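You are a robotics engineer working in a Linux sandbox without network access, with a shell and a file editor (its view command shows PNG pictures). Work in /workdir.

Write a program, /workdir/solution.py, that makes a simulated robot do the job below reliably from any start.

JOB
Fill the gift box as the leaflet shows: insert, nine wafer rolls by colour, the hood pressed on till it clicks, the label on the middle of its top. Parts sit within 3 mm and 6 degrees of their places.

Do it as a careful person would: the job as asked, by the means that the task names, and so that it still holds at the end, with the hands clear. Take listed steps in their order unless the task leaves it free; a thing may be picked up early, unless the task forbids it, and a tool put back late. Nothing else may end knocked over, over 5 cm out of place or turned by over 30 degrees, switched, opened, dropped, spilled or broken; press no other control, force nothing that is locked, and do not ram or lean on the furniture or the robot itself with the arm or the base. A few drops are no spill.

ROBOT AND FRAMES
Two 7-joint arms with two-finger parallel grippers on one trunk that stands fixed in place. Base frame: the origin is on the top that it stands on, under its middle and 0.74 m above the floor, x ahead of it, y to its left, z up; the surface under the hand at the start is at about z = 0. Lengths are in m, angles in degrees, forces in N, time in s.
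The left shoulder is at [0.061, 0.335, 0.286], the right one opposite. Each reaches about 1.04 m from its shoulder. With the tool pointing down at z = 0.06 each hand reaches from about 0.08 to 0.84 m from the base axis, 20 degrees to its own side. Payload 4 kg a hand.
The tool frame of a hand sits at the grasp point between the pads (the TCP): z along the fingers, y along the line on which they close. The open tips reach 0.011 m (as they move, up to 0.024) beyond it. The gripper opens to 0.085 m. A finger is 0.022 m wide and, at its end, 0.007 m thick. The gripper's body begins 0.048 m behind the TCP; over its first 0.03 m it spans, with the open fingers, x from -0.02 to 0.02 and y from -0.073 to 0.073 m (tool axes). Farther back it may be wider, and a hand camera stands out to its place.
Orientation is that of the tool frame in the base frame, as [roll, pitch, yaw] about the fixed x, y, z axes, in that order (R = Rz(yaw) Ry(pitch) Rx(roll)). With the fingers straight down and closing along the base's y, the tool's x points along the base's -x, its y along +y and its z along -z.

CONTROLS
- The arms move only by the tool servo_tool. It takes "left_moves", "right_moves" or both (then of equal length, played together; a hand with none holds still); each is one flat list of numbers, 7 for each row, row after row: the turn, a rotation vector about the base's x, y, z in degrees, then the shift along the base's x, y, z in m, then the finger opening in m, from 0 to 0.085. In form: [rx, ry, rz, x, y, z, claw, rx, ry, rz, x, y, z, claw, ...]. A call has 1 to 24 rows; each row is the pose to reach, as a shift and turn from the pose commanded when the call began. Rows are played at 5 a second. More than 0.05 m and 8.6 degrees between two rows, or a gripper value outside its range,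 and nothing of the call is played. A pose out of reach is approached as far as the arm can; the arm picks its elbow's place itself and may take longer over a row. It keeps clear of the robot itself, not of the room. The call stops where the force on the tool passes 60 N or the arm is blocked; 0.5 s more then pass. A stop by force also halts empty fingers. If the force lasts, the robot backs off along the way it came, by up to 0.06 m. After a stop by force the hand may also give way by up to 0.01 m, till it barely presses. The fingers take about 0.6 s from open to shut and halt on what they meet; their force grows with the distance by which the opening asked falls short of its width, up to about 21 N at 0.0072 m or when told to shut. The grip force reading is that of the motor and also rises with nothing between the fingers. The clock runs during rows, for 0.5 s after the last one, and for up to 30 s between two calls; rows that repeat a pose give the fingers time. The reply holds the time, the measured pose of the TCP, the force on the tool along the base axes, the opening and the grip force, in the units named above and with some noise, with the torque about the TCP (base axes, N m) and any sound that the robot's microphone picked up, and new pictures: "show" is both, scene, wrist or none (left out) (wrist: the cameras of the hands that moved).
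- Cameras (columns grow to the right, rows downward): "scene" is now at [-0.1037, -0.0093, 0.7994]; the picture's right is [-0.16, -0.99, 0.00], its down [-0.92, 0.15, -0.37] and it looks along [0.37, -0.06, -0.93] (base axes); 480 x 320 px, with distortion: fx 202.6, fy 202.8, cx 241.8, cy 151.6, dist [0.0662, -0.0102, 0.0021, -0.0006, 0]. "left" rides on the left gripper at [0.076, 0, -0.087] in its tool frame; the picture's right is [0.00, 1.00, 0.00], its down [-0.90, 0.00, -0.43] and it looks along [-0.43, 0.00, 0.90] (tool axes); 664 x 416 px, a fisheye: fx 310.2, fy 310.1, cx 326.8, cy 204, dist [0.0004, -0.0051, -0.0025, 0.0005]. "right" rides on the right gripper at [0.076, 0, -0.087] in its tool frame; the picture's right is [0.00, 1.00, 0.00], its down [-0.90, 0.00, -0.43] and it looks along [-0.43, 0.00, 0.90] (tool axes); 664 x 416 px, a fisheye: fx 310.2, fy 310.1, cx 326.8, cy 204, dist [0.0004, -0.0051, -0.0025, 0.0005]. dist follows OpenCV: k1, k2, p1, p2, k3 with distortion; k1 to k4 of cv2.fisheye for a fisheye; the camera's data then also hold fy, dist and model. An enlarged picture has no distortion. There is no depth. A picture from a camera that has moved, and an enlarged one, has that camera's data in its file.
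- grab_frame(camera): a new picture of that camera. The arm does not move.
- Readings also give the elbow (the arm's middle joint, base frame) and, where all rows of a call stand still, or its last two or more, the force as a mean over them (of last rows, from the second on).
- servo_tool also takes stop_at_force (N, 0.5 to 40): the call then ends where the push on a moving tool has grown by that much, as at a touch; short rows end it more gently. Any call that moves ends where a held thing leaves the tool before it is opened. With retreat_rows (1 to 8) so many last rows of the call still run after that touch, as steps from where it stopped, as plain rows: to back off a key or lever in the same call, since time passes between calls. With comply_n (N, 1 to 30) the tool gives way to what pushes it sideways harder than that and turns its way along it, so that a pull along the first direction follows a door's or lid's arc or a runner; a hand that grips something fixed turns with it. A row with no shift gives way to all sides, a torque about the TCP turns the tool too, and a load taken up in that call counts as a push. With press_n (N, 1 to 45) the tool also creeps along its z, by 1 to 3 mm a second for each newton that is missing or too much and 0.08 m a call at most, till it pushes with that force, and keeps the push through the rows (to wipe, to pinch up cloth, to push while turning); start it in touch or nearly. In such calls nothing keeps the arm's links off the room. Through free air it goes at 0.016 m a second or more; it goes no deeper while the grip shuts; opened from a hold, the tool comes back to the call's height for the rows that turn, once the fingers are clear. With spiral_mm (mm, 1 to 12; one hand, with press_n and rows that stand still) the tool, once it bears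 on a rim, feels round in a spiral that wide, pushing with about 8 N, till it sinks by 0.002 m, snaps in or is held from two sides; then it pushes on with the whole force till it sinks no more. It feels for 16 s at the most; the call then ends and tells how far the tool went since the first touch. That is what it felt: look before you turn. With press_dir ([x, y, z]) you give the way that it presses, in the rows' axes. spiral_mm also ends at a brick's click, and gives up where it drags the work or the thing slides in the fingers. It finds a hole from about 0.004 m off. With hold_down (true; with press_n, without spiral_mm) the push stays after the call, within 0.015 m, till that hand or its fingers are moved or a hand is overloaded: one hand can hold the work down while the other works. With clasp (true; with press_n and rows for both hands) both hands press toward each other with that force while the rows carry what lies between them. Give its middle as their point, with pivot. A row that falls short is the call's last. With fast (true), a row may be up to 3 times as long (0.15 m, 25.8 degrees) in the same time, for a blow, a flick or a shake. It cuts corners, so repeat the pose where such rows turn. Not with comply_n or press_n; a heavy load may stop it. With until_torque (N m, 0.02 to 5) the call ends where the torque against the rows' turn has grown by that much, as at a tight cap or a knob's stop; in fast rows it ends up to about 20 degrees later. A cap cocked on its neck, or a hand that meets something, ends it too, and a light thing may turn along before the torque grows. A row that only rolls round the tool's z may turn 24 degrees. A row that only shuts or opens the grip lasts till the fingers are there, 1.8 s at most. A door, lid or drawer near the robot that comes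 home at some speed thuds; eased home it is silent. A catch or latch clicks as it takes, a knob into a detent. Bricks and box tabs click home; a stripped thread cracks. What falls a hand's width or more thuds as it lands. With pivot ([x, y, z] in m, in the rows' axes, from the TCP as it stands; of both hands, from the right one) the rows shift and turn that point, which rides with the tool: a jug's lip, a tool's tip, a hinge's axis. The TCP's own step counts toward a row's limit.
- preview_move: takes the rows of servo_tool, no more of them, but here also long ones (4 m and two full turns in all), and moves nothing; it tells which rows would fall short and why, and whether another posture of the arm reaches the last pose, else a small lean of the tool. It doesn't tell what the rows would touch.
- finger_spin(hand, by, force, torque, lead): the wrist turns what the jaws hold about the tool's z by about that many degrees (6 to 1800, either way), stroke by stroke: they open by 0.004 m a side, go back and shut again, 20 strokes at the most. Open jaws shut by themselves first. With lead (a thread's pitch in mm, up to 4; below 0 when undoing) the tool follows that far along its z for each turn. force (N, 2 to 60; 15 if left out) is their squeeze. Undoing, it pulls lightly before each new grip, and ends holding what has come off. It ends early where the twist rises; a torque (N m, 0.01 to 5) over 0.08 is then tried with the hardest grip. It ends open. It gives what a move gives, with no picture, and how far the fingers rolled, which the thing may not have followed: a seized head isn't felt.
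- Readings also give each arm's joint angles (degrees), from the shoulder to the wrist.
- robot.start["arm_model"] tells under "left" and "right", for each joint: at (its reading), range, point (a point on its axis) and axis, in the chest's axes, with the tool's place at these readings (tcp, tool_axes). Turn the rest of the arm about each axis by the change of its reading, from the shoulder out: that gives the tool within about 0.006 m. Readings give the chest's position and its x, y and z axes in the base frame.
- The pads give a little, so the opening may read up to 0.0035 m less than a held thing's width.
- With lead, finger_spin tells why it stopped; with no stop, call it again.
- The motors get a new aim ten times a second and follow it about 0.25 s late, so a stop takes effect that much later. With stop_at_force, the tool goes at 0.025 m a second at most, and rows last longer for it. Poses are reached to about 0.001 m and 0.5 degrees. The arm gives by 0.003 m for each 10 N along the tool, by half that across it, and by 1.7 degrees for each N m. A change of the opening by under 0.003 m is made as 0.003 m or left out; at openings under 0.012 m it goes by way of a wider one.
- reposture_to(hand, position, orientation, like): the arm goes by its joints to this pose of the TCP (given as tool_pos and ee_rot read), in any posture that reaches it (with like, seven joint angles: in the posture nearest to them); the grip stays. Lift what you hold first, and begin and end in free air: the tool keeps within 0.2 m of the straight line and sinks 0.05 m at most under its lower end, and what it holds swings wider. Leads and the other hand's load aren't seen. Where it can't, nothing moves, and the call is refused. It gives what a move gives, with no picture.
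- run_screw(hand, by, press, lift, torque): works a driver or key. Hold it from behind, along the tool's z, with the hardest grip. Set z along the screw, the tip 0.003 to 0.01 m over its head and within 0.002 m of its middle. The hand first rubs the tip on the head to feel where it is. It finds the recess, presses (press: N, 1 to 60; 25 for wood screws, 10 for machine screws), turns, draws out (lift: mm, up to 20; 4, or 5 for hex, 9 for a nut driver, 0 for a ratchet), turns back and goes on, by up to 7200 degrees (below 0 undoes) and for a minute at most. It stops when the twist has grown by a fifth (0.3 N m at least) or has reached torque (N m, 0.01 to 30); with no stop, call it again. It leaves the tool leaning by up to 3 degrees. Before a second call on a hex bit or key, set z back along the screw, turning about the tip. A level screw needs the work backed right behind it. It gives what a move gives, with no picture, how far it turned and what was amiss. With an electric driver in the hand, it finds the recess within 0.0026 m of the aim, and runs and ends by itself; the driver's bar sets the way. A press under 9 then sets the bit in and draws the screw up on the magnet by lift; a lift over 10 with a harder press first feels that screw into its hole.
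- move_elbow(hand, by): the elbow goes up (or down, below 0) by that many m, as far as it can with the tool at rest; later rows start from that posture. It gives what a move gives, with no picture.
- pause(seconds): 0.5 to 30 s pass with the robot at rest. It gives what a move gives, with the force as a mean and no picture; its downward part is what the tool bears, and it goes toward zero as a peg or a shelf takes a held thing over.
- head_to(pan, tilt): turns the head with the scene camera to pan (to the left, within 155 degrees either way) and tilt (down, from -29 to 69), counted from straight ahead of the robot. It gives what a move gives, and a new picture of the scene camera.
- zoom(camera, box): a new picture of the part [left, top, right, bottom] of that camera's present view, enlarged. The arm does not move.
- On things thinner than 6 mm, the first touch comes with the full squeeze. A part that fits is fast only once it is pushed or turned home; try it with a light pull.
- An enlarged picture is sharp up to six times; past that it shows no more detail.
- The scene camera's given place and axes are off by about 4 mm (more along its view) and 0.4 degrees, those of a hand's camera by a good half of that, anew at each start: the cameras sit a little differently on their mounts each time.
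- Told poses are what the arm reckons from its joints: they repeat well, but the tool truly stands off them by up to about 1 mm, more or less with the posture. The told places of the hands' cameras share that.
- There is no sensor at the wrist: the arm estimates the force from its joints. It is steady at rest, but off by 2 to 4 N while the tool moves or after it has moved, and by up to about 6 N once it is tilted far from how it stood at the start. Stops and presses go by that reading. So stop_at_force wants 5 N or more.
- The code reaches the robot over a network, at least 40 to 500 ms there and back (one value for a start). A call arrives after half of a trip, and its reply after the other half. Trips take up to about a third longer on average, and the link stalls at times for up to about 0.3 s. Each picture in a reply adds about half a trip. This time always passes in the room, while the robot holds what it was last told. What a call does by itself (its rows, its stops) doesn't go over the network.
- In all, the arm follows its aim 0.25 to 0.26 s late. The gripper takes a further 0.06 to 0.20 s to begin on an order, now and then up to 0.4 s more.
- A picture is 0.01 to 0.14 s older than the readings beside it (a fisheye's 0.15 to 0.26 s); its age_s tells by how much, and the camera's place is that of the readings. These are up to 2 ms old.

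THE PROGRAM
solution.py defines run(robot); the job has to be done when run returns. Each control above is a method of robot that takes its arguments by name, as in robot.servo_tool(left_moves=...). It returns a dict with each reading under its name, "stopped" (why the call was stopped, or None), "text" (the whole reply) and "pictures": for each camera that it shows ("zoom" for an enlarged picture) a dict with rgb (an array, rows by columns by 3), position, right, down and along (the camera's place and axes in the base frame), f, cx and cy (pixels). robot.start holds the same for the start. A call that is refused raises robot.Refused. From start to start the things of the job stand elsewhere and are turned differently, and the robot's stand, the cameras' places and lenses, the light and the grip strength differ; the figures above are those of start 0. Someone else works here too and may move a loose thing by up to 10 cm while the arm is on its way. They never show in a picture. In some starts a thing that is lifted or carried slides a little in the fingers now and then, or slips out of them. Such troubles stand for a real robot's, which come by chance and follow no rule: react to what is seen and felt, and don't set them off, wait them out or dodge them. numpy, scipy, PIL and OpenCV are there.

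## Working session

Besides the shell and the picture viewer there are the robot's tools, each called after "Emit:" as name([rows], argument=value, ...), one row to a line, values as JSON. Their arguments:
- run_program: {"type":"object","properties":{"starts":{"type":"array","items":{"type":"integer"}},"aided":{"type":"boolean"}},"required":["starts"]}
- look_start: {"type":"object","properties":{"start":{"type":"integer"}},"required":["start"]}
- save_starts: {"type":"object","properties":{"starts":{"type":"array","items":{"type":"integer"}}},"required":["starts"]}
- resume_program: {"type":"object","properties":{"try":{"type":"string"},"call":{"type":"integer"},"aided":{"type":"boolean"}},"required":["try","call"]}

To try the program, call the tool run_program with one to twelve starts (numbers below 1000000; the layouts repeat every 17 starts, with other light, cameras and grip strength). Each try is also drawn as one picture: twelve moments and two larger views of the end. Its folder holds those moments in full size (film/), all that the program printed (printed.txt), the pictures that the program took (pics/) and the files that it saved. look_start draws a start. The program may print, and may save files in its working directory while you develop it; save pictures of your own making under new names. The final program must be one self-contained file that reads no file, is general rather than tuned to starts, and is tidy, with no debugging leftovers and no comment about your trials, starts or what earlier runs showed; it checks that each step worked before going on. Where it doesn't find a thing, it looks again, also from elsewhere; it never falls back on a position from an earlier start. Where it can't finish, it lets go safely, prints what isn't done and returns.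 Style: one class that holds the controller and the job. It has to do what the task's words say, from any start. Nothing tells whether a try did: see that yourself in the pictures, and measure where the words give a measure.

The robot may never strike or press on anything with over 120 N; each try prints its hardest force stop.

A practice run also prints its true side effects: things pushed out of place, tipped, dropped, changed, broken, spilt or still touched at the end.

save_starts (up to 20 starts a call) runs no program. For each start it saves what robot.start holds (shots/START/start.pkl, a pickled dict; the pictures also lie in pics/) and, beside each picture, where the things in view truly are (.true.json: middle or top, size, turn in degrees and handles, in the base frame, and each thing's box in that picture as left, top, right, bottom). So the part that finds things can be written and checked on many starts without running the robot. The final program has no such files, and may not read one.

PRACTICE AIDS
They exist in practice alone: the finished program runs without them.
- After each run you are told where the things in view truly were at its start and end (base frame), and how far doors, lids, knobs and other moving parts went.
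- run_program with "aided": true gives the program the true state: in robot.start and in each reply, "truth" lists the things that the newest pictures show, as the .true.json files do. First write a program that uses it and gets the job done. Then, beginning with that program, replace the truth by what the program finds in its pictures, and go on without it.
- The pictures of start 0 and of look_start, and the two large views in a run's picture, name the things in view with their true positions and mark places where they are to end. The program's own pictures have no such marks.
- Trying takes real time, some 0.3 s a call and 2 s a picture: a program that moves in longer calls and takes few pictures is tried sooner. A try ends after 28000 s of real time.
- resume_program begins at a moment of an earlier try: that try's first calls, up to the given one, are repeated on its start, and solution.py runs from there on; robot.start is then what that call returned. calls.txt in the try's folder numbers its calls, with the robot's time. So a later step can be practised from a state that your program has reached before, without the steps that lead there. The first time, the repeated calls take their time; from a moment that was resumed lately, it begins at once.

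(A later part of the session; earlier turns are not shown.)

```bash
cd /workdir && sed -n 860,1330p solution.py
```

```text
    def rack_colours(self, shot, rack):
        return [self.colour_under(shot, carry(rack, (*slot, ROLL_TOP))) for slot in SLOTS]

    # ------------------------------------------------------------------ knowing where things are

    def corners(self, name, pose, margin=0.0):
        """A thing's corners, a margin farther out; of the clear hood, those of its lower part."""
        x, y = np.array(SIZE[name][:2]) / 2 + margin
        return carry(pose, list(product((-x, x), (-y, y), (0, 0.02 if name == 'hood' else SIZE[name][2]))))

    def balls(self, name):
        """Balls that cover a thing that can be carried, in its own frame. A roll's origin is its top."""
        if name in FILLING:
            return chain((0, 0, -0.002), (0, 0, 0.008 - ROLL_LENGTH), 0.0088, 14)
        if name == 'label':
            return np.c_[arc((0, 0, 0), LABEL_RADIUS - 0.003, 0, 330, 12)[0], np.full(12, 0.003)]
        if name == 'block':
            feet = [(x, y, 0.012, 0.012) for x, y in product((-0.026, 0, 0.026), (-0.021, 0, 0.021))]
            return np.r_[feet, moved(frame(LABEL_ON_BLOCK), self.balls('label'))]
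        length, width, height = SIZE[name]
        radius = min(width, height) / 2
        return np.concatenate([chain((radius / 2 - length / 2, y, z), (length / 2 - radius / 2, y, z), radius, 12)
                               for y in {radius - width / 2, width / 2 - radius} for z in {radius, height - radius}])

    def hole(self, index):
        """The pose of a hole's mouth."""
        return self.at['insert'] @ frame((*HOLES[index], SIZE['insert'][2]))

    def note(self, name, pose):
        """Note where a thing is; what has been put together moves as one."""
        joined = ['base'] + [part for part in SEAT if part in self.done]
        if name in joined and name in self.at:
            change = pose @ inv(self.at[name])
            self.at.update({part: change @ self.at[part] for part in joined})
        self.at[name] = pose

    def survey(self):
        """Find the things with the head camera, the arms out of its way."""
        for hand in HANDS:
            self.park(hand)
        self.at.pop('fallen hood', None)
        wanted = {'rack': range(-135, -45, 3), 'base': range(0, 180, 3), 'insert': range(0, 360, 3),
                  'fallen hood': range(0, 360, 3), 'hood': range(0, 180, 2), 'block': range(0, 360, 6)}
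        for name, needless in (('base', 'insert' in self.done), ('hood', 'hood' in self.done), ('block', self.peeled),
                               ('fallen hood', 'hood' in self.done or 'hood' not in self.homes)):
            if needless:
                del wanted[name]
        scores = dict.fromkeys(SURE, 0.0)
        for pan, tilt in ((0, 60), (15, 66), (-15, 54)):
            self.lens['scene'] = self.call('head_to', pan=pan, tilt=tilt)['pictures']['scene']
            shots = [self.look('scene', np.array(list(product((0.08, 0.56), (y - 0.24, y + 0.24), (0,)))))
                     for y in (0, -0.34, 0.34)]
            for name, yaws in list(wanted.items()):
                if name == 'hood' and 'base' not in self.at:
                    continue
                middle = frame((0.31, 0, SEAT[name] if name in self.done else 0))
                pose = self.search(shots, name, middle, (0.23, 0.5), yaws)[0]
                close = self.look('scene', self.corners(name, pose, 0.04))
                pose, scores[name] = self.search([close], name, pose, 0.01, range(-4, 5))
                if scores[name] > self.sure(name):
                    self.note(name, shifted(pose, self.correction))
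                    del wanted[name]
                    if name == 'rack':
                        self.stock = self.rack_colours(close, pose)
            if 'leaflet' not in self.at:
                shot = self.look('scene', np.array(list(product((0.35, 0.8), (-0.45, 0.45), (0,)))))
                far = frame((0.62, 0, 0))
                self.at['leaflet'] = self.search([shot], 'leaflet', far, (0.2, 0.3), range(-123, -56, 3))[0]
            if scores['hood'] > scores['fallen hood']:
                self.at.pop('fallen hood', None)
            unseen = set(wanted) - {'hood' if 'fallen hood' in self.at else 'fallen hood'}
            if not unseen:
                return
        if 'hood' in unseen and 'hood' in self.homes:        # it may have dropped onto the base, where it doesn't show
            self.at.setdefault('hood', self.seat('hood', 0))
        missing = sorted(unseen - set(self.at))
        if missing:
            raise RuntimeError('not found: ' + ', '.join(missing))

    def perched(self, name):
        """Whether a part lies on the base without having been put in its place."""
        return name in SEAT and name not in self.done and norm((self.at[name] - self.at['base'])[:2, 3]) < 0.045

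    def around(self, name):
        """The things that the fingers may come close to as they take this one."""
        return (name, 'base', 'insert', 'filling') if self.perched(name) else (name,)

    def sure(self, name):
        """The least score at which a thing counts as found; a few rolls make the insert harder to tell."""
        return SURE[name] * (0.6 if name == 'insert' and 0 < len(self.filled) < len(HOLES) else 1)

    def fit_insert(self, shot, pose, slack):
        """Fit the insert's outline where the rolls in it leave it in view.

        That outline is faint under the hood, so a full insert is first told by the tops of its rolls.
        """
        full = len(self.filled) == len(HOLES)
        if full:
            pose, score = self.scan_level(shot, 'filling', pose, 3 * slack[0], 2 * slack[5] + 1)
        view = deepcopy(shot)
        for index in self.filled:
            shaft = chain((*HOLES[index], 0.042), (*HOLES[index], 0.086), 0.0105, 9)
            self.hide(view, moved(pose, shaft))
        fitted, share = self.fit([view], 'insert', pose, slack, 0.0015 if full else 0.004)
        return (fitted if share > 0.7 else pose, 2.4 * score) if full else (fitted, share)

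    def measure(self, hand, name, shot=None, wide=True):
        """Measure a standing thing from where the hand is, seeking it all around if it has been moved."""
        guess, perched = self.at[name], self.perched(name)
        if perched and name == 'hood':
            return
        lies = [frame((*guess[:2, 3], height), yaw_of(guess), tilt)
                for height, tilt in (INSERT_LIES if perched else [(guess[2, 3], 0)])]
        for reach, turn in ((0.03, 12), (0.13, 90 if name in ('base', 'hood', 'rack') else 180))[:1 + wide]:
            if shot is None or reach > 0.1:
                shot = self.look(hand, self.corners(name, guess, reach - 0.005))
            yaws = range(-turn, turn + 1, 2 if name == 'hood' else 3)
            poses, scores = zip(*[self.search([shot], name, lie, reach, yaws) for lie in lies])
            if max(scores) < 0.8 * self.sure(name):
                continue
            pose, share, slack = poses[0], 1, (0.005, 0.005, 0, 0, 0, 3)
            if name == 'rack':
                self.stock = self.rack_colours(shot, pose)
            elif perched:
                pose, share = self.best_fit(shot, name, poses, (0.005, 0.005, 0.004, 3, 3, 3), 0.004)
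            elif name == 'insert':
                pose, share = self.fit_insert(shot, pose, slack)
            elif hand in self.calibrated and name != 'fallen hood':
                pose, share = self.fit([shot], name, pose, slack)
            if share > 0.42:
                return self.note(name, pose)
        raise RuntimeError(f'the {name} is not where it was')

    def measure_box(self, hand, shot):
        """Measure the box in a picture. Returns whether it was still about where it was thought to be."""
        before = self.at['base']
        if 'insert' not in self.done:
            self.measure(hand, 'base', shot)
        else:
            level = frame((*self.at['insert'][:2, 3], SEAT['insert']), yaw_of(self.at['insert']))
            pose, share = self.fit_insert(shot, level, (0.003, 0.003, 0.0003, 0, 0, 1.5))
            if share > 0.6:
                self.note('insert', pose)
            else:
                self.measure(hand, 'insert', shot)
        distance, angle = apart(before, self.at['base'])
        return distance < 0.012 and angle < 4

    def view_from_above(self, hand, name, height=0.15, twists=(0, 60, -60, 120, -120)):
        """Bring the hand's camera over a thing; twists are the wrist's angles to choose from."""
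        self.park(OTHER[hand])
        place = self.at[name][:3, 3] * (1, 1, 0)
        heading = np.degrees(np.arctan2(*(place - self.arm[hand].shoulder)[1::-1]))
        views = [frame(place + (0, 0, z), heading + 180 + turn) @ DOWN
                 for z in (height, height + 0.07) for turn in twists]
        costs = [self.effort(hand, view, OPEN, rise=0) + rank for rank, view in enumerate(views)]
        self.go(hand, views[int(np.argmin(costs))], OPEN)

    def calibrate(self, hand):
        """Fit the camera's true place on the hand from three views of the base.

        What the head camera was off by for the base, it is off by for the other things as well.
        """
        shots, places, surveyed = [], [], self.at['base']
        for turn, height in ((0, 0.2), (120, 0.14), (-120, 0.14)):
            self.view_from_above(hand, 'base', height, (turn, turn + 20, turn - 20))
            shots.append(self.look(hand, self.corners('base', self.at['base'], 0.03)))
            self.measure(hand, 'base', shots[-1])
            places.append(self.at['base'])
        if max(apart(places[0], place)[0] for place in places) > 0.015:
            raise RuntimeError('the base was moved meanwhile')
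        self.at['base'], share = self.fit(shots, 'base', places[0], (0.005, 0.005, 0, 0, 0, 3), 0.007, True)
        if share < 0.7:
            raise RuntimeError(f'the {hand} camera could not be calibrated')
        self.calibrated.add(hand)
        error = (self.at['base'] - surveyed)[:3, 3]
        if norm(error) < 0.02:
            self.correction += error
            self.at.update({name: shifted(pose, error) for name, pose in self.at.items() if name != 'base'})

    # ------------------------------------------------------------------ holding things

    def take(self, hand, name, pose):
        """Note the pose of a thing that the hand holds, and where it was first taken."""
        home = self.held[hand].home if self.held[hand] else pose
        self.homes.setdefault(name, home)
        self.held[hand] = SimpleNamespace(name=name, inside=inv(self.tool(hand)) @ pose, home=home)
        self.load[hand] = moved(self.held[hand].inside, self.balls(name))

    def holds(self, hand):
        """Whether the thing taken is still between the fingers. A roll is too soft to be felt, the label too thin."""
        name = self.held[hand] and self.held[hand].name
        if name in FILLING:
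            return self.fit_held(hand, self.look(hand, moved(self.tool(hand), self.load[hand])[:, :3]))
        return name == 'label' or name and self.reading[hand + '_finger_gap'] > self.claw[hand] + 0.001

    def fit_held(self, hand, shot):
        """Measure how the held thing sits in the fingers, where it may have slid or swung. Returns whether it does."""
        name, pads = self.held[hand].name, self.tool(hand) @ frame((0, 0, self.tip(self.claw[hand]) - 0.007))
        swings, slides = np.arange(-15, 15.1, 0.5), np.arange(-14, 14.1) * 0.001
        swung = np.array([pads @ frame(pitch=swing) @ inv(pads) @ self.held_pose(hand) for swing in swings])
        guesses = (np.array([frame((0, 0, slide)) for slide in slides])[:, None] @ swung).reshape(-1, 4, 4)
        doubt = (4 * abs(slides)[:, None] + 0.003 * abs(swings)).ravel()
        guess = guesses[(self.scan(shot, name, guesses) - doubt).argmax()]
        if name in FILLING:
            pose, share = self.fit([shot], name, guess, (0.0005, 0.001, 0.001, 1, 1.5, 0), 0.002)
        else:
            slack = (0.004, 0.002, 0.003, 0.5, 3, 1)
            pose, share = self.best_fit(shot, name, [guess, self.held_pose(hand)], slack, 0.004)
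        if share > 0.48:
            self.take(hand, name, pose)
        return share > 0.48

    def held_pose(self, hand):
        return self.tool(hand) @ self.held[hand].inside

    def tool_for(self, hand, pose):
        """The tool's pose that brings the held thing to this pose."""
        return pose @ inv(self.held[hand].inside)

    def pick(self, hand, name, hold, width, squeeze):
        """Grip a standing thing by this hold. Returns False, and leaves it, if it is found to have been moved."""
        claw, planned = width + 0.014, self.at[name]
        self.park(OTHER[hand])
        self.go(hand, self.aloft(hand, planned @ hold, OPEN), OPEN)
        self.shunned.append((hand, planned @ hold))
        self.measure(hand, name)
        if name == 'insert' and apart(planned, self.at['hood'])[0] < 0.2:
            with suppress(RuntimeError):
                self.measure(hand, 'hood', wide=False)
        effort = self.effort(hand, self.at[name] @ hold, claw, self.around(name))
        if apart(planned, self.at[name])[0] > 0.02 or effort > 400:
            return False
        planned = self.at[name]
        self.glide(hand, raised(planned @ hold, 0.045), claw=min(claw + 0.008, OPEN), step=0.02)
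        self.measure(hand, name)
        if apart(planned, self.at[name])[0] > 0.004:
            return False
        self.glide(hand, raised(self.at[name] @ hold, 0.04), claw=claw)
        if self.move(hand, self.at[name] @ hold, step=0.005, stop_at_force=10):
            raise RuntimeError(f'the fingers met something on the way to the {name}')
        self.grip(hand, width - squeeze)
        self.take(hand, name, self.at[name])
        if not self.holds(hand):
            raise RuntimeError(f'the fingers closed on nothing instead of the {name}')
        del self.at[name], self.shunned[-1]
        return True

    def release(self, hand, claw):
        self.grip(hand, claw)
        self.held[hand], self.load[hand] = None, np.zeros((0, 4))

    def free_spot(self, hand):
        """A pose on the table, near where the held part first stood, from which it is easily taken again."""
        held, best = self.held[hand], (np.inf, None)
        home = self.homes[held.name]
        things = [box for name, box in self.obstacles().items() if name != 'table']
        plain = [self.hold_on(held.name, yaw, 8, 0) for yaw in (0, 180)]
        for radius in (0, 0.02, 0.04, 0.06, 0.09):
            for offset, turn in product(arc((0, 0, 0), radius, 0, 330, 12 if radius else 1)[0], (0, 180)):
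                spot = frame(home[:3, 3] * (1, 1, 0) + offset, yaw_of(home) + turn)
                gaps = np.array([clearance(moved(spot, self.balls(held.name)), *box) for box in things])
                cost = 400 * radius + 0.3 * turn + 2000 * (ramp(gaps, 0.05, 0) ** 2).sum()
                if cost < best[0]:
                    cost += self.effort(hand, self.tool_for(hand, spot), self.claw[hand], ('table',))
                    cost += min(200, *[self.effort(side, spot @ hold, OPEN, ('table',), self.parked(OTHER[side]))
                                       for side, hold in product(HANDS, plain)])
                    best = cheapest((best, (cost, spot)))
        return held.home if best[1] is None else best[1]

    def put_down(self, hand):
        """Set the held thing down safely: a part on the table, a roll or the label where it came from."""
        held = self.held[hand]
        spot = self.free_spot(hand) if held.name in SEAT else held.home
        self.go(hand, self.aloft(hand, self.tool_for(hand, spot), self.claw[hand]))
        self.sink(hand, self.tool_for(hand, raised(spot, 0.0015)), step=0.005, stop_at_force=7)
        if held.name in SEAT:
            self.at[held.name] = spot
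        self.release(hand, self.claw[hand] + 0.015)
        self.rise(hand)

    # ------------------------------------------------------------------ insert and hood

    def hold_on(self, name, yaw, lean, offset):
        """The tool's pose, in the part's own frame, that holds the insert or hood across its width."""
        _, width, height = SIZE[name]
        depth = {'insert': 0.0115, 'hood': 0.028}[name] - 0.011 * abs(np.sin(np.radians(lean)))
        return self.pinch(frame((offset, 0, height - depth)), yaw, lean, width)

    def seat(self, name, turn):
        return self.at['base'] @ frame((0, 0, SEAT[name]), turn)

    def has_room_over(self, hand, pose, rival):
        """Whether the open hand fits straight over a pose, from where it looks before it picks."""
        joints = self.posture(hand, self.aloft(hand, pose, OPEN), OPEN, (), rival)[1]
        return joints is not None and self.gaps(hand, joints, OPEN, (), rival).min() > 0.004

    def plan_part(self, name, for_base):
        """Choose the hand, its hold and, for the base, the way round in which the part goes; None if none does."""
        claw, best = SIZE[name][1] + 0.014, (400, None)
        touch = (name, 'base', 'filling', 'insert') if name == 'hood' else (name, 'base')
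        offsets = (0, 0.012, -0.012, 0.025, -0.025, 0.04, -0.04, 0.055, -0.055) + (0.063, -0.063) * (not for_base)
        for hand in HANDS:
            rival = self.parked(OTHER[hand])
            for offset, lean, yaw in product(offsets, (0, 8, -8, 15, -15, 22, 30, 38), (0, 180)):
                cost = abs(lean) + 600 * abs(offset)
                if cost < best[0]:
                    hold = self.hold_on(name, yaw, lean, offset)
                    cost += self.effort(hand, self.at[name] @ hold, claw, self.around(name), rival)
                    for turn in (0, 180) if cost < best[0] else ():
                        seated = self.seat(name, turn) @ hold
                        total = cost + (self.effort(hand, seated, claw, touch, rival) if for_base else 0)
                        if total < best[0] and self.has_room_over(hand, self.at[name] @ hold, rival):
                            best = (total, (hand, hold, turn))
        return best[1]

    def lift_part(self, name, for_base):
        """Pick up the insert or hood. Returns the hand and the way round for the base; None if no hold serves."""
        for _ in range(5):
            if not (plan := self.plan_part(name, for_base)):
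                return None
            hand, hold, turn = plan
            if self.pick(hand, name, hold, SIZE[name][1], SQUEEZE):
                self.glide(hand, raised(self.tool(hand), 0.02), step=0.008, rest=0)
                return hand, turn
        raise RuntimeError(f'the {name} does not stay in its place')

    def fetch_part(self, name):
        """Pick up a part for the base. If it stands too cramped for that, it is first moved, or else the hood."""
        for aside in (name, 'hood', name, None):
            if lifted := self.lift_part(name, for_base=True):
                return lifted
            if aside and (lifted := self.lift_part(aside, for_base=False)):
                self.put_down(lifted[0])
        raise RuntimeError(f'no hand can take the {name}')

    def see_part(self, hand):
        """Measure the held part and the box in one picture. Returns whether both are about as expected."""
        name, pose = self.held[hand].name, self.held_pose(hand)
        shot = self.look(hand, np.r_[self.corners(name, pose, 0.005), self.corners('base', self.at['base'], 0.01)])
        if not self.holds(hand):
            raise RuntimeError(f'the {name} has slipped out')
        if not self.fit_held(hand, shot):
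            self.shunned.append((hand, self.tool(hand)))
            return False
        if name == 'insert':
            self.hide_solid(shot, self.corners(name, self.held_pose(hand), 0.002))
        return self.measure_box(hand, shot)

    def aim_part(self, hand, turn):
        """Hold the part beside the box, where both are seen: best not over the rack, whose wood hides edges."""
        def view(side, askew):
            beside = self.seat(name, turn) @ frame((0, side * (0.1 if name == 'insert' else 0.13), 0), askew)
            pose = self.aloft(hand, self.tool_for(hand, beside), claw)
            over_rack = norm((pose - self.at['rack'])[:2, 3]) < 0.15
            return self.effort(hand, pose, claw, rise=0) + 40 * over_rack + 3 * abs(askew), pose

        name, claw = self.held[hand].name, self.claw[hand]
        for _ in range(4):
            self.go(hand, cheapest(view(*choice) for choice in product((1, -1), (0, 15, -15, 30, -30)))[1])
            if self.see_part(hand):
                over = self.aloft(hand, self.tool_for(hand, self.seat(name, turn)), claw)
                return self.glide(hand, over, step=0.02)
        raise RuntimeError(f'the {name} cannot be lined up with the box')

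    def feel(self, hand, *poses, step=0.0015):
        """Take the held thing gently through these poses. Returns whether it got to the last one."""
        way = [self.tool_for(hand, pose) for pose in poses]
        self.move(hand, *way, step=step, stop_at_force=7)
        return apart(self.tool(hand), way[-1])[0] < 0.002

    def lower_part(self, hand, turn):
        """Dip one end of the held part past the base's rim, bring it against the wall, and let the other follow."""
        name = self.held[hand].name
        end = frame((SIZE[name][0] / 2, 0, 0))
        way = [self.seat(name, turn) @ end @ frame((along, 0, height), pitch=tilt) @ inv(end)
               for along, height, tilt in DIP[name]]
        self.glide(hand, self.tool_for(hand, way[0]), step=0.015)
        self.note('base', shifted(self.at['base'], DIP[name][-1][0] * way[-1][:3, 0]))
        return self.feel(hand, *way[1:])

    def place_insert(self):
        """Set the insert into the base, and see that it sits there."""
        hand, turn = self.fetch_part('insert')
        self.aim_part(hand, turn)
        self.lower_part(hand, turn)
        # Held lightly, the insert slides in the fingers where it meets the rim, which the arm doesn't feel.
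        self.fit_held(hand, self.look(hand, self.corners('base', self.at['base'], 0.02)))
        if self.corners('insert', self.held_pose(hand))[::2, 2].max() > SIZE['base'][2] - 0.004:
            raise RuntimeError('the insert does not go into the base')
        self.at['insert'] = self.held_pose(hand)
        self.release(hand, SIZE['insert'][1] + 0.012)
        self.glide(hand, raised(self.tool(hand), 0.09), step=0.02)
        self.grip(hand, OPEN)
        shot = self.look(hand, self.corners('base', self.at['base'], 0.02))
        self.measure(hand, 'insert', shot)
        pose = self.at['insert']
        self.hide_solid(shot, self.corners('insert', pose, 0.0007))
        under = frame(pose[:3, 3] * (1, 1, 0), yaw_of(pose) - turn)
        base, share = self.fit([shot], 'base', under, (0.002, 0.002, 0, 0, 0, 1), 0.003)
        distance, angle = apart(pose, base @ frame((0, 0, SEAT['insert']), turn))
        if share < 0.6 or distance > 0.005 or angle > 3:
            raise RuntimeError('the insert does not sit in the base')
        self.at.update(base=base, insert=raised(under @ frame(yaw=turn), SEAT['insert']))

    def place_hood(self):
        """Lower the hood over the rolls onto the base."""
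        hand, turn = self.fetch_part('hood')
        self.clicked = False
        for _ in range(3):
            self.aim_part(hand, turn)
            if self.feel(hand, raised(self.seat('hood', turn), 0.032), step=0.005) \
                    and self.see_part(hand) and self.lower_part(hand, turn):
                break
        else:
            raise RuntimeError('the hood does not go over the base')
        self.release(hand, SIZE['hood'][1] + 0.014)
        # The hood may nudge the insert within the base, so its middle is taken between theirs.
        hood = self.seat('hood', turn)
        self.at['hood'] = shifted(hood, (self.at['insert'] - hood)[:3, 3] * (0.5, 0.5, 0))

    def stand_hood_up(self):
        """Stand a fallen hood up: the finger tips press on it near its open end and draw it over its rim.

        The stroke is brisk, since the rim loses its hold on the table a little before the hood tips over.
        """
        def stroke(yaw):
            rim = self.at['fallen hood'] @ frame((0, width / 2, 0))
            spots = [carry(rim @ frame(roll=-angle), (0, -0.02, height)) for angle in (0, 20, 60)]
            spots.append(spots[-1] + 0.04 * rim[:3, 1])
            return [self.pinch(frame(spot, yaw_of(rim)) @ frame((0, 0.011, 0)), yaw, 0, 0) for spot in spots]

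        def cost(hand, yaw):
            return max(self.effort(hand, pose, 0, ('fallen hood',), self.parked(OTHER[hand])) for pose in stroke(yaw))

        _, width, height = SIZE['fallen hood']
        self.at.pop('hood', None)
        hand = min(HANDS, key=lambda hand: norm(self.arm[hand].shoulder - self.at['fallen hood'][:3, 3]))
        self.view_from_above(hand, 'fallen hood', 0.19)
        self.measure(hand, 'fallen hood')
        effort, hand, yaw = cheapest((cost(hand, yaw), hand, yaw) for hand, yaw in product(HANDS, (90, -90)))
        if effort > 400:
            raise RuntimeError('there is no room to stand the fallen hood up')
        start, *way = stroke(yaw)
        self.park(OTHER[hand])
        self.go(hand, raised(start, 0.04), 0)
        self.glide(hand, raised(start, 0.002), step=0.005, stop_at_force=10)
        self.move(hand, rest=6, press_n=6, press_dir=[0, 0, -1])
        above = (self.tool(hand) - start)[2, 3]
        if abs(above) > 0.004:
            raise RuntimeError('the fallen hood does not lie flat')
        self.glide(hand, *[raised(pose, above - 0.0015) for pose in way], step=0.049, rest=4)
        self.survey()
        if 'fallen hood' in self.at:
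            raise RuntimeError('the hood still lies on its side')

    def hood_top(self, heading=0):
        return self.at['hood'] @ frame((0, 0, SIZE['hood'][2]), heading)

    def hover(self):
        """Bring a shut hand over the hood's middle and measure the box. Returns the hand and its hold there."""
        for _ in range(3):
            top, choices = self.hood_top(), []
            for hand, lean, yaw in product(HANDS, (0, 8, -8, 15, -15), range(0, 360, 45)):
                hold = self.pinch(np.eye(4), yaw, lean, 0)
                distance, angle = apart(top @ hold, self.tool(hand))
                effort = self.effort(hand, top @ hold, 0, ('hood', 'filling'), self.parked(OTHER[hand]), 0.07)
                choices.append((effort + abs(lean) + 50 * distance + 0.03 * angle, hand, hold))
            _, hand, hold = cheapest(choices)
            self.park(OTHER[hand])
```

```bash
cd /workdir && sed -n 1330,1821p solution.py
```

```text
            self.park(OTHER[hand])
            self.go(hand, raised(top @ hold, 0.07), 0)
            shot = self.look(hand, self.corners('base', self.at['base'], 0.01))
            if 'label' in self.done:
                self.hide_solid(shot, carry(top, self.balls('label')[:, :3] * 1.4))
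            if self.measure_box(hand, shot):
                return hand, hold
        raise RuntimeError('the box does not stay in its place')

    def press_hood(self):
        """Press steadily on the hood's middle, harder and harder, till it is heard to click."""
        hand, hold = self.hover()
        spot = self.hood_top() @ hold
        self.glide(hand, raised(spot, 0.018), step=0.01)
        if not self.sink(hand, spot, step=0.002, stop_at_force=5) and not self.clicked:
            self.done.remove('hood')
            raise RuntimeError('the hood stands too high')
        for force in (20, 28, 36, 44):
            self.move(hand, rest=8, press_n=force, press_dir=[0, 0, -1])
            if self.clicked:
                break
        self.move(hand, raised(self.tool(hand), 0.01 + 0.0007 * force), step=0.005)
        if not self.clicked:
            raise RuntimeError('the hood did not click')

    # ------------------------------------------------------------------ rolls

    def plan_roll(self, colour):
        """Choose a roll of this colour, a hole for it, the hand, and the hand's poses on the roll."""
        best = (500, None)
        slot = next((slot for slot, kind in enumerate(self.stock) if kind == colour), None)
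        if slot is None:
            raise RuntimeError(f'no {colour} roll is left in the rack')
        top = frame(carry(self.at['rack'], (*SLOTS[slot], ROLL_TOP)))
        holes = [index for index in FILLING[colour] if index not in self.filled]
        for hand, lean in product(('right', 'left'), (0, 8, -8, 14, 20, 25, 30)):
            cost = abs(lean) + 60 * (hand == 'left')
            if cost > best[0]:
                continue
            rival = self.parked(OTHER[hand])
            hold = self.pinch(frame((0.005 * np.tan(np.radians(lean)), 0, -0.014 + 0.0001 * abs(lean))), 0, lean, 0)
            picks = [(self.effort(hand, top @ frame(yaw=yaw) @ hold, 0.03, ('stock',), rival), yaw)
                     for yaw in range(0, 360, 15)]
            for index, turn in product(holes, (90, -90)):
                inward = turn * HOLES[index][1] > 0
                goal = self.hole(index) @ frame((0, 0, 0.058), turn)
                total = cost + self.effort(hand, goal @ hold, 0.02, ('filling',), rival) + inward * (6 + abs(lean))
                if total < best[0]:
                    wrist = self.posture(hand, goal @ hold, 0.02, ('filling',), rival)[1][6]
                    for effort, yaw in picks:
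                        if total + effort < best[0]:
                            swing = min(abs(q[6] - wrist) for q in self.inverse(hand, top @ frame(yaw=yaw) @ hold))
                            if total + effort + 0.02 * swing < best[0]:
                                best = (total + effort + 0.02 * swing, (hand, slot, yaw, hold, index, turn))
        if best[1] is None:
            raise RuntimeError(f'no hand can bring a {colour} roll to its hole')
        return best[1]

    def see_roll_top(self, hand, colour, place, reach):
        """The pose of the top of a standing roll near a place."""
        shot = self.look(hand, place + np.array(list(product((-0.03, 0.03), (-0.03, 0.03), (0,)))))
        top, score = self.search([shot], colour, frame(place), reach, [0])
        ahead = self.tool(hand)[:3, 0] * (1, 1, 0)
        guesses = [shifted(top, by * ahead) for by in (0, -0.002, 0.002, -0.0035)]
        top, share = self.best_fit(shot, 'roll top', guesses, (0.003, 0.003, 0, 0, 0, 0), 0.0015)
        if score + share < 0.8 or self.colour_under(shot, top[:3, 3]) != colour:
            raise RuntimeError(f'the {colour} roll does not stand where it should')
        return top

    def roll_slide(self, hand):
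        """How far the held roll has slid up in the fingers, as it does when it can't follow the hand."""
        top, slides = frame(self.held_pose(hand)[:3, 3]), np.arange(-20, 12.1, 0.5) * 0.001
        shot = self.look(hand, carry(top, self.balls(self.held[hand].name)[:4, :3]))
        return slides[self.scan(shot, 'roll top', np.array([raised(top, slide) for slide in slides])).argmax()]

    def grip_roll(self, hand):
        """Shut the fingers on a roll, again and again till they bear on it with about a newton.

        The jaws come to rest a little differently each time. Where they halt a millimetre short of the opening
        asked, they squeeze with their full force, so less is asked only of jaws that were seen to have room.
        """
        claw = ROLL_GRIP
        for again in range(6):
            if again:
                self.grip(hand, 0.03)
            self.grip(hand, claw)
            force = np.mean([self.call('pause', seconds=0.5)[hand + '_finger_force'] for _ in range(4)])
            gap = self.reading[hand + '_finger_gap']
            if force > 0.65:
                return
            if force < 0.22:
                claw -= 0.0004
            elif gap > ROLL_GRIP + 0.00015:
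                claw = float(np.clip(gap - 0.0008, ROLL_GRIP - 0.0004, ROLL_GRIP))

    def fetch_roll(self, hand, colour, slot, yaw, hold):
        """Draw a roll out of the rack, and see that it follows the hand."""
        top = frame(carry(self.at['rack'], (*SLOTS[slot], ROLL_TOP)), yaw)
        self.park(OTHER[hand])
        self.go(hand, raised(top @ hold, 0.04), 0.03)
        for _ in range(2):
            top = self.see_roll_top(hand, colour, top[:3, 3], 0.014) @ frame(yaw=yaw)
            self.glide(hand, raised(top @ hold, 0.025), top @ hold, step=0.01)
            self.grip_roll(hand)
            self.take(hand, colour, top)
            self.move(hand, raised(top @ hold, 0.016), step=0.008)
            if self.roll_slide(hand) > -0.008:
                self.stock[slot] = None
                return self.glide(hand, raised(top @ hold, 0.035), step=0.01, rest=0)
            self.release(hand, 0.03)
            self.glide(hand, raised(top @ hold, 0.04), step=0.01)
        alike = [turn for turn in range(0, 360, 15) if abs(turn % 180 - 90) > 30]
        self.shunned += [(hand, top @ frame(yaw=turn) @ hold) for turn in alike]
        raise RuntimeError(f'the {colour} roll does not come out of the rack')

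    def place_roll(self, colour):
        """Bring one roll from the rack into a hole for its colour, and see that it stands there."""
        if not any(self.held.values()):
            hand, slot, yaw, hold, index, turn = self.plan_roll(colour)
            self.errand = hand, index, turn
            self.fetch_roll(hand, colour, slot, yaw, hold)
        hand, index, turn = self.errand
        self.sink_roll(hand, index, turn)
        self.release(hand, 0.021)
        for _ in range(2):
            self.glide(hand, raised(self.tool(hand), 0.045), step=0.015)
            with suppress(RuntimeError):
                self.see_roll_top(hand, colour, raised(self.hole(index), ROLL_SHOWS)[:3, 3], 0.005)
                return self.filled.add(index)
        raise RuntimeError(f'the {colour} roll does not stand in its hole')

    def see_roll(self, hand, index):
        """Measure the held roll and the box in one picture. Returns whether the box has stayed."""
        colour, pose = self.held[hand].name, self.held_pose(hand)
        shot = self.look(hand, np.r_[carry(self.hole(index), list(product((-0.05, 0.05), (-0.03, 0.03), (0,)))),
                                     carry(pose, list(product((-0.012, 0.012), (0,), (0.005,))))])
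        if not self.fit_held(hand, shot):
            raise RuntimeError('the roll is not in the hand as it should be')
        self.hide(shot, moved(self.held_pose(hand), self.balls(colour)))
        return self.measure_box(hand, shot)

    def sink_roll(self, hand, index, turn):
        """Bring the held roll into its hole.

        A picture tells well on which line of sight the roll's foot lies but not how far along it, so the
        foot passes the hole's mouth along that line.
        """
        def foot_at(height, slant=False):
            upright = self.tool_for(hand, self.hole(index) @ frame((0, 0, ROLL_LENGTH), turn))
            sight = self.hole(index)[:3, 3] - (upright @ self.mount[hand] @ self.trim[hand])[:3, 3]
            return shifted(upright, height * sight / sight[2]) if slant else raised(upright, height)

        for _ in range(4):
            self.go(hand, self.aloft(hand, foot_at(0), self.claw[hand]))
            if not self.see_roll(hand, index):
                continue
            self.glide(hand, foot_at(0.075), foot_at(0.015), step=0.02)
            if not self.see_roll(hand, index):
                continue
            self.glide(hand, foot_at(0.005, True), step=0.006)
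            stopped = self.move(hand, foot_at(-0.002, True), foot_at(-0.008), step=0.0015, stop_at_force=6)
            if not stopped and abs(self.roll_slide(hand)) < 0.004:
                self.move(hand, foot_at(ROLL_SHOWS - ROLL_LENGTH + 0.004), step=0.003, stop_at_force=6)
                return
        raise RuntimeError('the roll does not go into its hole')

    def place_rolls(self, colour):
        if not any(self.held.values()):
            self.view_from_above('right', 'rack', 0.19)
            self.measure('right', 'rack')
        while set(FILLING[colour]) - self.filled:
            self.place_roll(colour)

    # ------------------------------------------------------------------ label

    def label_hold(self, flip):
        """The tool's pose that pinches the label's edge, in the label's frame, whose x runs along the fingers."""
        return self.pinch(frame((-0.011, 0, 0), pitch=-90), flip, 0, 0)

    def label_bent(self, block):
        """The pose of the label on this block, with its overhang bent up to the angle at which it is laid."""
        fold = frame((-LABEL_FOLD, 0, 0.0005), pitch=LABEL_TILT)
        return block @ frame(LABEL_ON_BLOCK, 90) @ fold @ frame((LABEL_FOLD, 0, 0))

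    def drawn_back(self, pose, by):
        """The tool's pose moved level, against the way that the fingers point."""
        way = pose[:3, 2] * (1, 1, 0)
        return shifted(pose, -by * way / norm(way))

    def label_goal(self, heading, tilt):
        """The held label's pose, with x along the fingers, from which it is laid.

        Its far edge rests a little beyond its place, since pinning that edge bends the label and draws it back.
        """
        return self.hood_top(heading) @ frame((-0.0039, 0, 0.0112), pitch=tilt) @ frame((LABEL_FOLD, 0, 0))

    def over_label(self, pose):
        """The tool's pose above a label that it has let go at this pose, clear of an edge that stays up."""
        return raised(self.drawn_back(pose, 0.006), 0.02)

    def laying_cost(self, hand, pose):
        """The cost of holding the label at this pose of the tool, and of drawing the fingers out from there."""
        rival = self.parked(OTHER[hand])
        return max(self.effort(hand, self.drawn_back(pose, by), 0.006, ('hood', 'filling'), rival, 0.05)
                   for by in (0, 0.04))

    def plan_laying(self, hand, inside):
        """Choose the heading and tilt at which the hand lays the label, and the other hand's pose that pins it."""
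        presser, touch, options, best = OTHER[hand], ('hood', 'filling'), [], (400, None)
        for heading, tilt in product(range(0, 360, 15), (LABEL_TILT, LABEL_TILT + 10)):
            pose = self.label_goal(heading, tilt) @ inv(inside)
            askew = abs(heading % 180 - 90)
            cost = self.laying_cost(hand, pose) + 2 * (tilt - LABEL_TILT) + 0.2 * askew + 12 * (askew > 0)
            options.append((cost, heading, tilt, pose))
        for cost, heading, tilt, pose in sorted(options, key=lambda option: option[0]):
            if cost < best[0]:
                balls = self.arm_balls(hand, self.posture(hand, pose, 0.006, touch, self.parked(presser))[1], 0.006)
                rival = np.r_[balls, moved(self.over_label(pose) @ inv(pose), balls[len(self.load[hand]):])]
                for turn in (0, 15, -15, 30, -30, 45, -45, 60, -60, 90, -90, 180):
                    total = cost + 0.2 * abs(turn)
                    if total < best[0]:
                        pin = self.pinch(frame((0.02, 0, 0)), 180 + turn, 0, 0)
                        total += self.effort(presser, self.hood_top(heading) @ pin, 0, touch, rival)
                        best = cheapest((best, (total, (heading, tilt, pin))))
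        return best

    def slide_way(self, start, end):
        """Poses that slide a held block just above the table from start to end, and turn it at the end."""
        return [raised(pose, 0.004) for pose in (start, frame(end[:3, 3], yaw_of(start)), end)]

    def slide_cost(self, hand, hold, spot):
        """The cost of the tightest place on the block's way to a spot."""
        way = self.slide_way(self.at['block'], spot)
        things = [box for name, box in self.obstacles().items() if name not in ('table', 'block')]
        poses = [blend(a, b, share) for a, b in zip(way, way[1:]) for share in (0.2, 0.4, 0.6, 0.8, 1)]
        room = [min(clearance(moved(pose, self.balls('block')), *box) for box in things) for pose in way[:1] + poses]
        if min(room) < min(0.003, room[0] - 0.0002):
            return np.inf
        rival = self.parked(OTHER[hand])
        costs, joints = zip(*[self.posture(hand, pose @ hold, SIZE['block'][0], ('block',), rival) for pose in poses])
        return max(costs) if max(costs) < 400 and abs(np.diff(joints, axis=0)).max() < 60 else np.inf

    def peeling_cost(self, hand, flip, spot, rival):
        """The cost of pinching the label beside the other arm, and how far to draw it back before lifting it."""
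        bent = self.label_bent(spot)
        grasp, label = bent @ self.label_hold(flip), moved(bent, self.balls('label'))
        for back in (0.07, 0.095, 0.12):
            shift = self.drawn_back(grasp, back) @ inv(grasp)
            swept = np.concatenate([moved(raised(shift, up), label) for up in np.arange(0.02, 0.13, 0.02)])
            if between(swept, rival) > 0.01:
                way = [raised(self.drawn_back(grasp, by), up) for by, up in product((0, back), (0, 0.02))]
                way += [self.aloft(hand, way[2], 0.016), grasp @ frame(yaw=18), grasp @ frame(yaw=-18)]
                return max(self.posture(hand, pose, 0.016, ('block',), rival)[0] for pose in way), back
        return np.inf, None

    def plan_peeling(self):
        """Choose the hand that holds the block, its hold, the spot where it offers the label, and the pinch."""
        home, width, best = self.at['block'], SIZE['block'][0], (400, None)
        spots = sorted(((300 * np.hypot(x, y) + 0.15 * abs(turn), frame(home[:3, 3] + (x, y, 0), yaw_of(home) + turn))
                        for x, y, turn in product((0, -0.03, -0.06), np.arange(-5, 6) * 0.03, range(-120, 121, 20))),
                       key=lambda spot: spot[0])
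        for holder in HANDS:
            hand, holds = OTHER[holder], []
            for yaw, lean, back in product((-90, 90), (0, 10, -10, 20, -20), (-0.014, -0.004, 0.006)):
                hold = self.pinch(frame((0, back, 0.02)), yaw, lean, width)
                effort = self.effort(holder, home @ hold, OPEN, ('block',), self.parked(hand))
                holds.append((abs(lean) + 600 * (back + 0.014) + effort, hold))
            holds.sort(key=lambda hold: hold[0])
            for flip in (90, -90):
                laying = self.plan_laying(hand, inv(self.label_hold(flip)))[0]
                for moving, spot in spots:
                    cost, grasp = laying + moving, self.label_bent(spot) @ self.label_hold(flip)
                    if cost + holds[0][0] > best[0] or cost + holds[0][0] + self.effort(
                            hand, grasp, 0.016, ('block',), self.parked(holder), 0.08) > best[0]:
                        continue
                    for holding, hold in holds[:12]:
                        effort, joints = self.posture(holder, spot @ hold, width, ('block',), self.parked(hand))
                        if cost + holding + effort < best[0]:
                            peeling, back = self.peeling_cost(hand, flip, spot, self.arm_balls(holder, joints, width))
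                            if cost + holding + effort + peeling < best[0]:
                                total = cost + holding + peeling + self.slide_cost(holder, hold, spot)
                                best = cheapest((best, (total, (holder, hold, spot, flip, back))))
        if best[1] is None:
            raise RuntimeError('the hands find no way to peel the label off')
        return best[1]

    def slide_block(self, hand, way):
        """Slide the held block along a way, and set it on the table."""
        self.glide(hand, *[self.tool_for(hand, pose) for pose in way + [raised(way[-1], -0.004)]], step=0.012)

    def return_block(self, hand):
        """Slide the held block back to where it first stood, and leave it."""
        home, now = self.homes['block'], self.held_pose(hand)
        self.park(OTHER[hand])
        self.slide_block(hand, self.slide_way(home, frame(now[:3, 3] * (1, 1, 0), yaw_of(now)))[::-1])
        self.at['block'] = home
        self.release(hand, OPEN)
        self.rise(hand)

    def peel(self, hand, grasp):
        """Rock the pinched label till it comes off its liner, which a straight pull does not achieve.

        While it sticks, each tilt pries the fingers apart. It is kept lifted, so that it can't stick again.
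        """
        for angle, side in product((6, 8, 11, 14, 17, 20, 24, 30), (1, -1, 1, -1)):
            rocked = raised(grasp, 0.0022 + 0.00015 * angle) @ frame(yaw=side * angle)
            self.tug(hand, rocked, rest=3)
            if self.reading[hand + '_finger_gap'] < 0.0009:
                return self.tug(hand, raised(rocked, 0.004), raised(grasp, 0.016), step=0.004)
        raise RuntimeError('the label does not come off')

    def fetch_label(self):
        """Peel the label off while the other hand holds its block. Returns the hand that has the label."""
        holder = min(HANDS, key=lambda hand: apart(self.tool(hand), self.at['block'])[0])
        self.view_from_above(holder, 'block')
        self.measure(holder, 'block')
        for _ in range(5):
            holder, hold, spot, flip, back = self.plan_peeling()
            if self.pick(holder, 'block', hold, SIZE['block'][0], 0.008):
                break
        else:
            raise RuntimeError('the block does not stay in its place')
        hand, pinch = OTHER[holder], self.label_hold(flip)
        self.slide_block(holder, self.slide_way(self.held_pose(holder), spot))
        self.go(hand, self.aloft(hand, self.drawn_back(self.label_bent(spot) @ pinch, back), 0.016), 0.016)
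        label = self.find_label(hand, spot @ frame(LABEL_ON_BLOCK), 0.012)[0]
        grasp = self.label_bent(label @ inv(frame(LABEL_ON_BLOCK))) @ pinch
        self.glide(hand, self.drawn_back(grasp, back), self.drawn_back(grasp, 0.03), step=0.015)
        try:
            if self.move(hand, grasp, step=0.005, stop_at_force=10):
                raise RuntimeError('the fingers met something on the way to the label')
            self.grip(hand, 0)
            self.peel(hand, grasp)
        except RuntimeError:
            self.move(hand, self.tool(hand), claw=0.012, rest=4)
            self.move(hand, self.drawn_back(grasp, back), step=0.005)
            raise
        self.take(hand, 'label', raised(self.tool(hand) @ inv(pinch), -LABEL_DROOP))
        self.held[hand].home, self.peeled = self.label_bent(self.homes['block']), True
        self.glide(hand, raised(self.drawn_back(grasp, back), 0.02), step=0.01, rest=0)
        self.return_block(holder)
        return hand

    def find_label(self, hand, guess, reach, around=np.zeros((0, 3))):
        """Measure the label in the plane of a pose near it. The picture also takes in these points."""
        other = OTHER[hand]
        shot = self.look(hand, np.r_[around, carry(guess, self.balls('label')[:, :3] * 2)])
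        self.hide(shot, moved(self.tool(other), self.hand_balls(self.claw[other]) + (0, 0, 0, 0.003)))
        pose, score = self.search([shot], 'label', guess, reach, [0])
        pose, share = self.best_fit(shot, 'label', [pose, guess], (0.002, 0.002, 0, 0, 0, 0), 0.0025)
        if max(score, 0.1) + share < 0.75:
            raise RuntimeError('the label is not where it should be')
        return pose, shot

    def see_label(self, presser, guess, reach):
        """Measure the label near a pose, and the box, in one picture. Also tells whether the box has stayed."""
        pose, shot = self.find_label(presser, guess, reach, self.corners('base', self.at['base'], 0.01))
        self.hide_solid(shot, carry(pose, self.balls('label')[:, :3] * 1.25))
        return pose, self.measure_box(presser, shot)

    def label_offset(self, presser, hold):
        """How far the laid label is off the middle of the hood; seen from higher up if glare hides it."""
        for height, reach in ((0.065, 0.012), (0.13, 0.03)):
            self.glide(presser, raised(self.hood_top() @ hold, height), step=0.02)
            with suppress(RuntimeError):
                return apart(self.see_label(presser, self.hood_top(), reach)[0], self.hood_top())[0]
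        raise RuntimeError('the label is not on the hood')

    def aim_label(self, hand):
        """Hold the label just over the hood. Returns its heading, and the other hand's pose that pins it.

        The two arms' readings differ a little, so the label is steered by what the pinning hand sees.
        """
        presser = OTHER[hand]
        for _ in range(4):
            self.park(presser)
            plan = self.plan_laying(hand, self.held[hand].inside)[1]
            if plan is None:
                raise RuntimeError('the hands cannot meet over the hood')
            heading, tilt, pin = plan
            self.go(hand, self.aloft(hand, self.tool_for(hand, self.label_goal(heading, tilt)), 0))
            self.go(presser, raised(self.hood_top(heading) @ pin, 0.12), 0)
            for reach, height in ((0.015, 0.004 + 0.0005 * (tilt - LABEL_TILT)), (0.005, 0)):
                label, stayed = self.see_label(presser, self.held_pose(hand), reach)
                self.take(hand, 'label', label)
                goal = self.tool_for(hand, self.label_goal(heading, tilt))
                if not stayed or self.laying_cost(hand, goal) > 400:
                    break
                self.glide(hand, raised(goal, height), step=0.008)
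                self.glide(presser, raised(self.hood_top(heading) @ pin, 0.06), step=0.02)
            else:
                return heading, pin
        raise RuntimeError('the box does not stay in its place')

    def smooth_label(self, hand):
        """Draw the fingers out from under the pinned label, and press its loose part down with them."""
        laid = self.tool(hand)
        clear = self.drawn_back(laid, 0.04)
        self.move(hand, raised(laid, 0.003), claw=0.007, rest=3)
        self.move(hand, raised(self.drawn_back(laid, 0.014), 0.003), step=0.002, rest=0)
        self.move(hand, raised(clear, 0.007), self.over_label(clear), self.over_label(laid), step=0.005)
        self.move(hand, raised(laid, 0.008), raised(laid, -0.002), step=0.002, stop_at_force=5)
        self.move(hand, raised(laid, 0.008), raised(clear, 0.008), step=0.005, rest=0)

    def place_label(self):
        """Lay the label on the hood: its glue holds it to the lower finger, so the other hand pins it down."""
        hand = next((hand for hand in HANDS if self.held[hand]), None) or self.fetch_label()
        presser = OTHER[hand]
        heading, pin = self.aim_label(hand)
        self.glide(presser, raised(self.hood_top(heading) @ pin, 0.008), step=0.01)
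        self.move(presser, rest=9, press_n=10, hold_down=True, press_dir=[0, 0, -1])
        self.smooth_label(hand)
        self.move(presser, raised(self.tool(presser), 0.035), step=0.005)
        self.grip(hand, 0)
        if self.label_offset(presser, frame(yaw=heading) @ pin) > 0.012:
            raise RuntimeError('the label has stayed on the finger')
        self.release(hand, 0.007)

    def press_label(self):
        """Press the label down all over."""
        hand, hold = self.hover()
        for spot in ((0, 0, 0), *arc((0, 0, 0), 0.014, 0, 270, 4)[0]):
            self.glide(hand, raised(self.hood_top() @ frame(spot) @ hold, 0.003), step=0.01)
            self.move(hand, rest=8, press_n=10, press_dir=[0, 0, -1])
            self.move(hand, raised(self.tool(hand), 0.015), step=0.005, rest=1)

    def check_label(self):
        off = self.label_offset(*self.hover())
        if off > 0.003:
            raise RuntimeError(f'the label lies {off * 1000:.1f} mm off the middle of the hood')

    # ------------------------------------------------------------------ the job

    def unfold(self):
        """Lift both hands and bring the elbows up."""
        for hand in HANDS:
            pose = self.tool(hand)
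            out = pose[:2, 3] - self.arm[hand].shoulder[:2]
            pose[:3, 3] = *(pose[:2, 3] - out * max(0, 1 - 0.4 / norm(out))), 0.38
            self.move(hand, raised(self.tool(hand), max(0, 0.33 - self.tool(hand)[2, 3])), pose, rest=0)
            if abs(self.joints(hand)[2]) > 20:
                self.call('move_elbow', hand=hand, by=0.25)

    def let_go(self, keep=()):
        """Put down what the hands still hold, but for the things to keep, and lift them clear."""
        names = {hand: self.held[hand].name if self.holds(hand) else None for hand in HANDS}
        for hand in sorted(HANDS, key=lambda hand: names[hand] == 'block'):
            if names[hand] == 'block':
                self.return_block(hand)
            elif names[hand] not in (None, *keep):
                self.put_down(hand)
            elif not names[hand] and (self.held[hand] or self.claw[hand] < 0.02):
                self.release(hand, min(self.claw[hand] + 0.012, OPEN))
            self.rise(hand)

    def attempt(self, step, *arguments):
        """Do a step, beginning with a look around if the last one went wrong. Returns whether it is done."""
        try:
            if self.unsure:
                self.let_go(keep=('label', *FILLING))
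                self.survey()
            if 'fallen hood' in self.at:
                self.stand_hood_up()
            step(*arguments)
            self.unsure = False
        except (RuntimeError, self.robot.Refused) as trouble:
            print(f'Trouble: {trouble}.')
            self.unsure = True
        return not self.unsure

    def run(self):
        """Do the steps in the leaflet's order, clear the hands, and tell what isn't done."""
        steps = {'left camera': (self.calibrate, 'left'), 'right camera': (self.calibrate, 'right'),
                 'insert': (self.place_insert,),
                 **{colour + ' rolls': (self.place_rolls, colour) for colour in FILLING},
                 'hood': (self.place_hood,), 'pressing the hood': (self.press_hood,),
                 'label': (self.place_label,), 'pressing the label': (self.press_label,),
                 'label on the middle': (self.check_label,)}
        failed = []
        self.unfold()
        while (undone := [name for name in steps if name not in self.done]) and failed.count(undone[0]) < 5:
            (self.done if self.attempt(*steps[undone[0]]) else failed).append(undone[0])
        with suppress(RuntimeError, self.robot.Refused):
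            self.let_go()
        for hand in HANDS:
            with suppress(RuntimeError, self.robot.Refused):
                self.park(hand)
        print('Not done: ' + ', '.join(undone) if undone else 'The gift box is filled, shut and labelled.')


def run(robot):
    GiftBox(robot).run()
```

```bash
cd /workdir && ls; ls tries 2>/dev/null | tail -30; d=$(ls -d */105_start2060 2>/dev/null || find . -maxdepth 2 -name '105_start2060'); echo $d; ls $d; sed -n 45,80p $d/calls.txt | cut -c1-260; cat $d/printed.txt; ls $d/pics | head -50; cat dev/peek.py
```

```text
dev
pics
runs
shots
solution.py
start0
runs/105_start2060
calls.txt
film
film.png
pics
printed.txt
solution.py
45 111.0 s servo_tool
46 113.0 s servo_tool
47 114.3 s servo_tool
48 116.2 s servo_tool
49 117.9 s reposture_to
50 126.3 s reposture_to
51 127.5 s servo_tool
52 127.7 s zoom
53 130.0 s servo_tool
54 132.4 s servo_tool
55 136.9 s servo_tool
56 137.0 s zoom
57 139.2 s servo_tool
58 140.7 s reposture_to
59 149.6 s reposture_to
60 150.8 s servo_tool
61 156.3 s servo_tool
62 157.4 s servo_tool
63 158.7 s servo_tool
64 160.0 s servo_tool
65 161.2 s servo_tool
66 162.5 s servo_tool
67 163.8 s servo_tool
68 165.6 s servo_tool
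69 167.1 s servo_tool
70 171.4 s reposture_to
71 172.7 s servo_tool
72 173.8 s head_to
73 174.2 s zoom
74 174.4 s zoom
75 174.6 s zoom
76 174.9 s zoom
77 175.7 s zoom
78 177.4 s zoom
79 178.2 s zoom
80 179.0 s zoom
Trouble: the insert does not go into the base.
The gift box is filled, shut and labelled.
000_left.json
000_left.png
000_right.json
000_right.png
000_scene.json
000_scene.png
010_scene.json
010_scene.png
011_zoom.json
011_zoom.png
012_zoom.json
012_zoom.png
013_zoom.json
013_zoom.png
014_zoom.json
014_zoom.png
015_zoom.json
015_zoom.png
016_zoom.json
016_zoom.png
017_zoom.json
017_zoom.png
018_zoom.json
018_zoom.png
020_zoom.json
020_zoom.png
024_zoom.json
024_zoom.png
028_zoom.json
028_zoom.png
032_zoom.json
032_zoom.png
039_zoom.json
039_zoom.png
043_zoom.json
043_zoom.png
047_zoom.json
047_zoom.png
051_zoom.json
051_zoom.png
052_zoom.json
052_zoom.png
054_zoom.json
054_zoom.png
066_zoom.json
066_zoom.png
071_zoom.json
071_zoom.png
090_scene.json
090_scene.png
def run(robot):
    s=robot.start
    for h in ('left','right'): print(h,s[h+'_tool_pos'],s[h+'_ee_rot'],s[h+'_contact_force'],s[h+'_finger_gap'],s[h+'_joint angles'])
    print(s.get('stopped'), [l for l in s['text'].splitlines() if 'heard' in l or 'stop' in l])
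    for t in robot.grab_frame(camera='scene')['truth']:
        if any(n in t['name'] for n in ('hood','base','insert')): print(t['name'],t['centre'],t['yaw'],t['tilt'],t['foot_top_z'])
```

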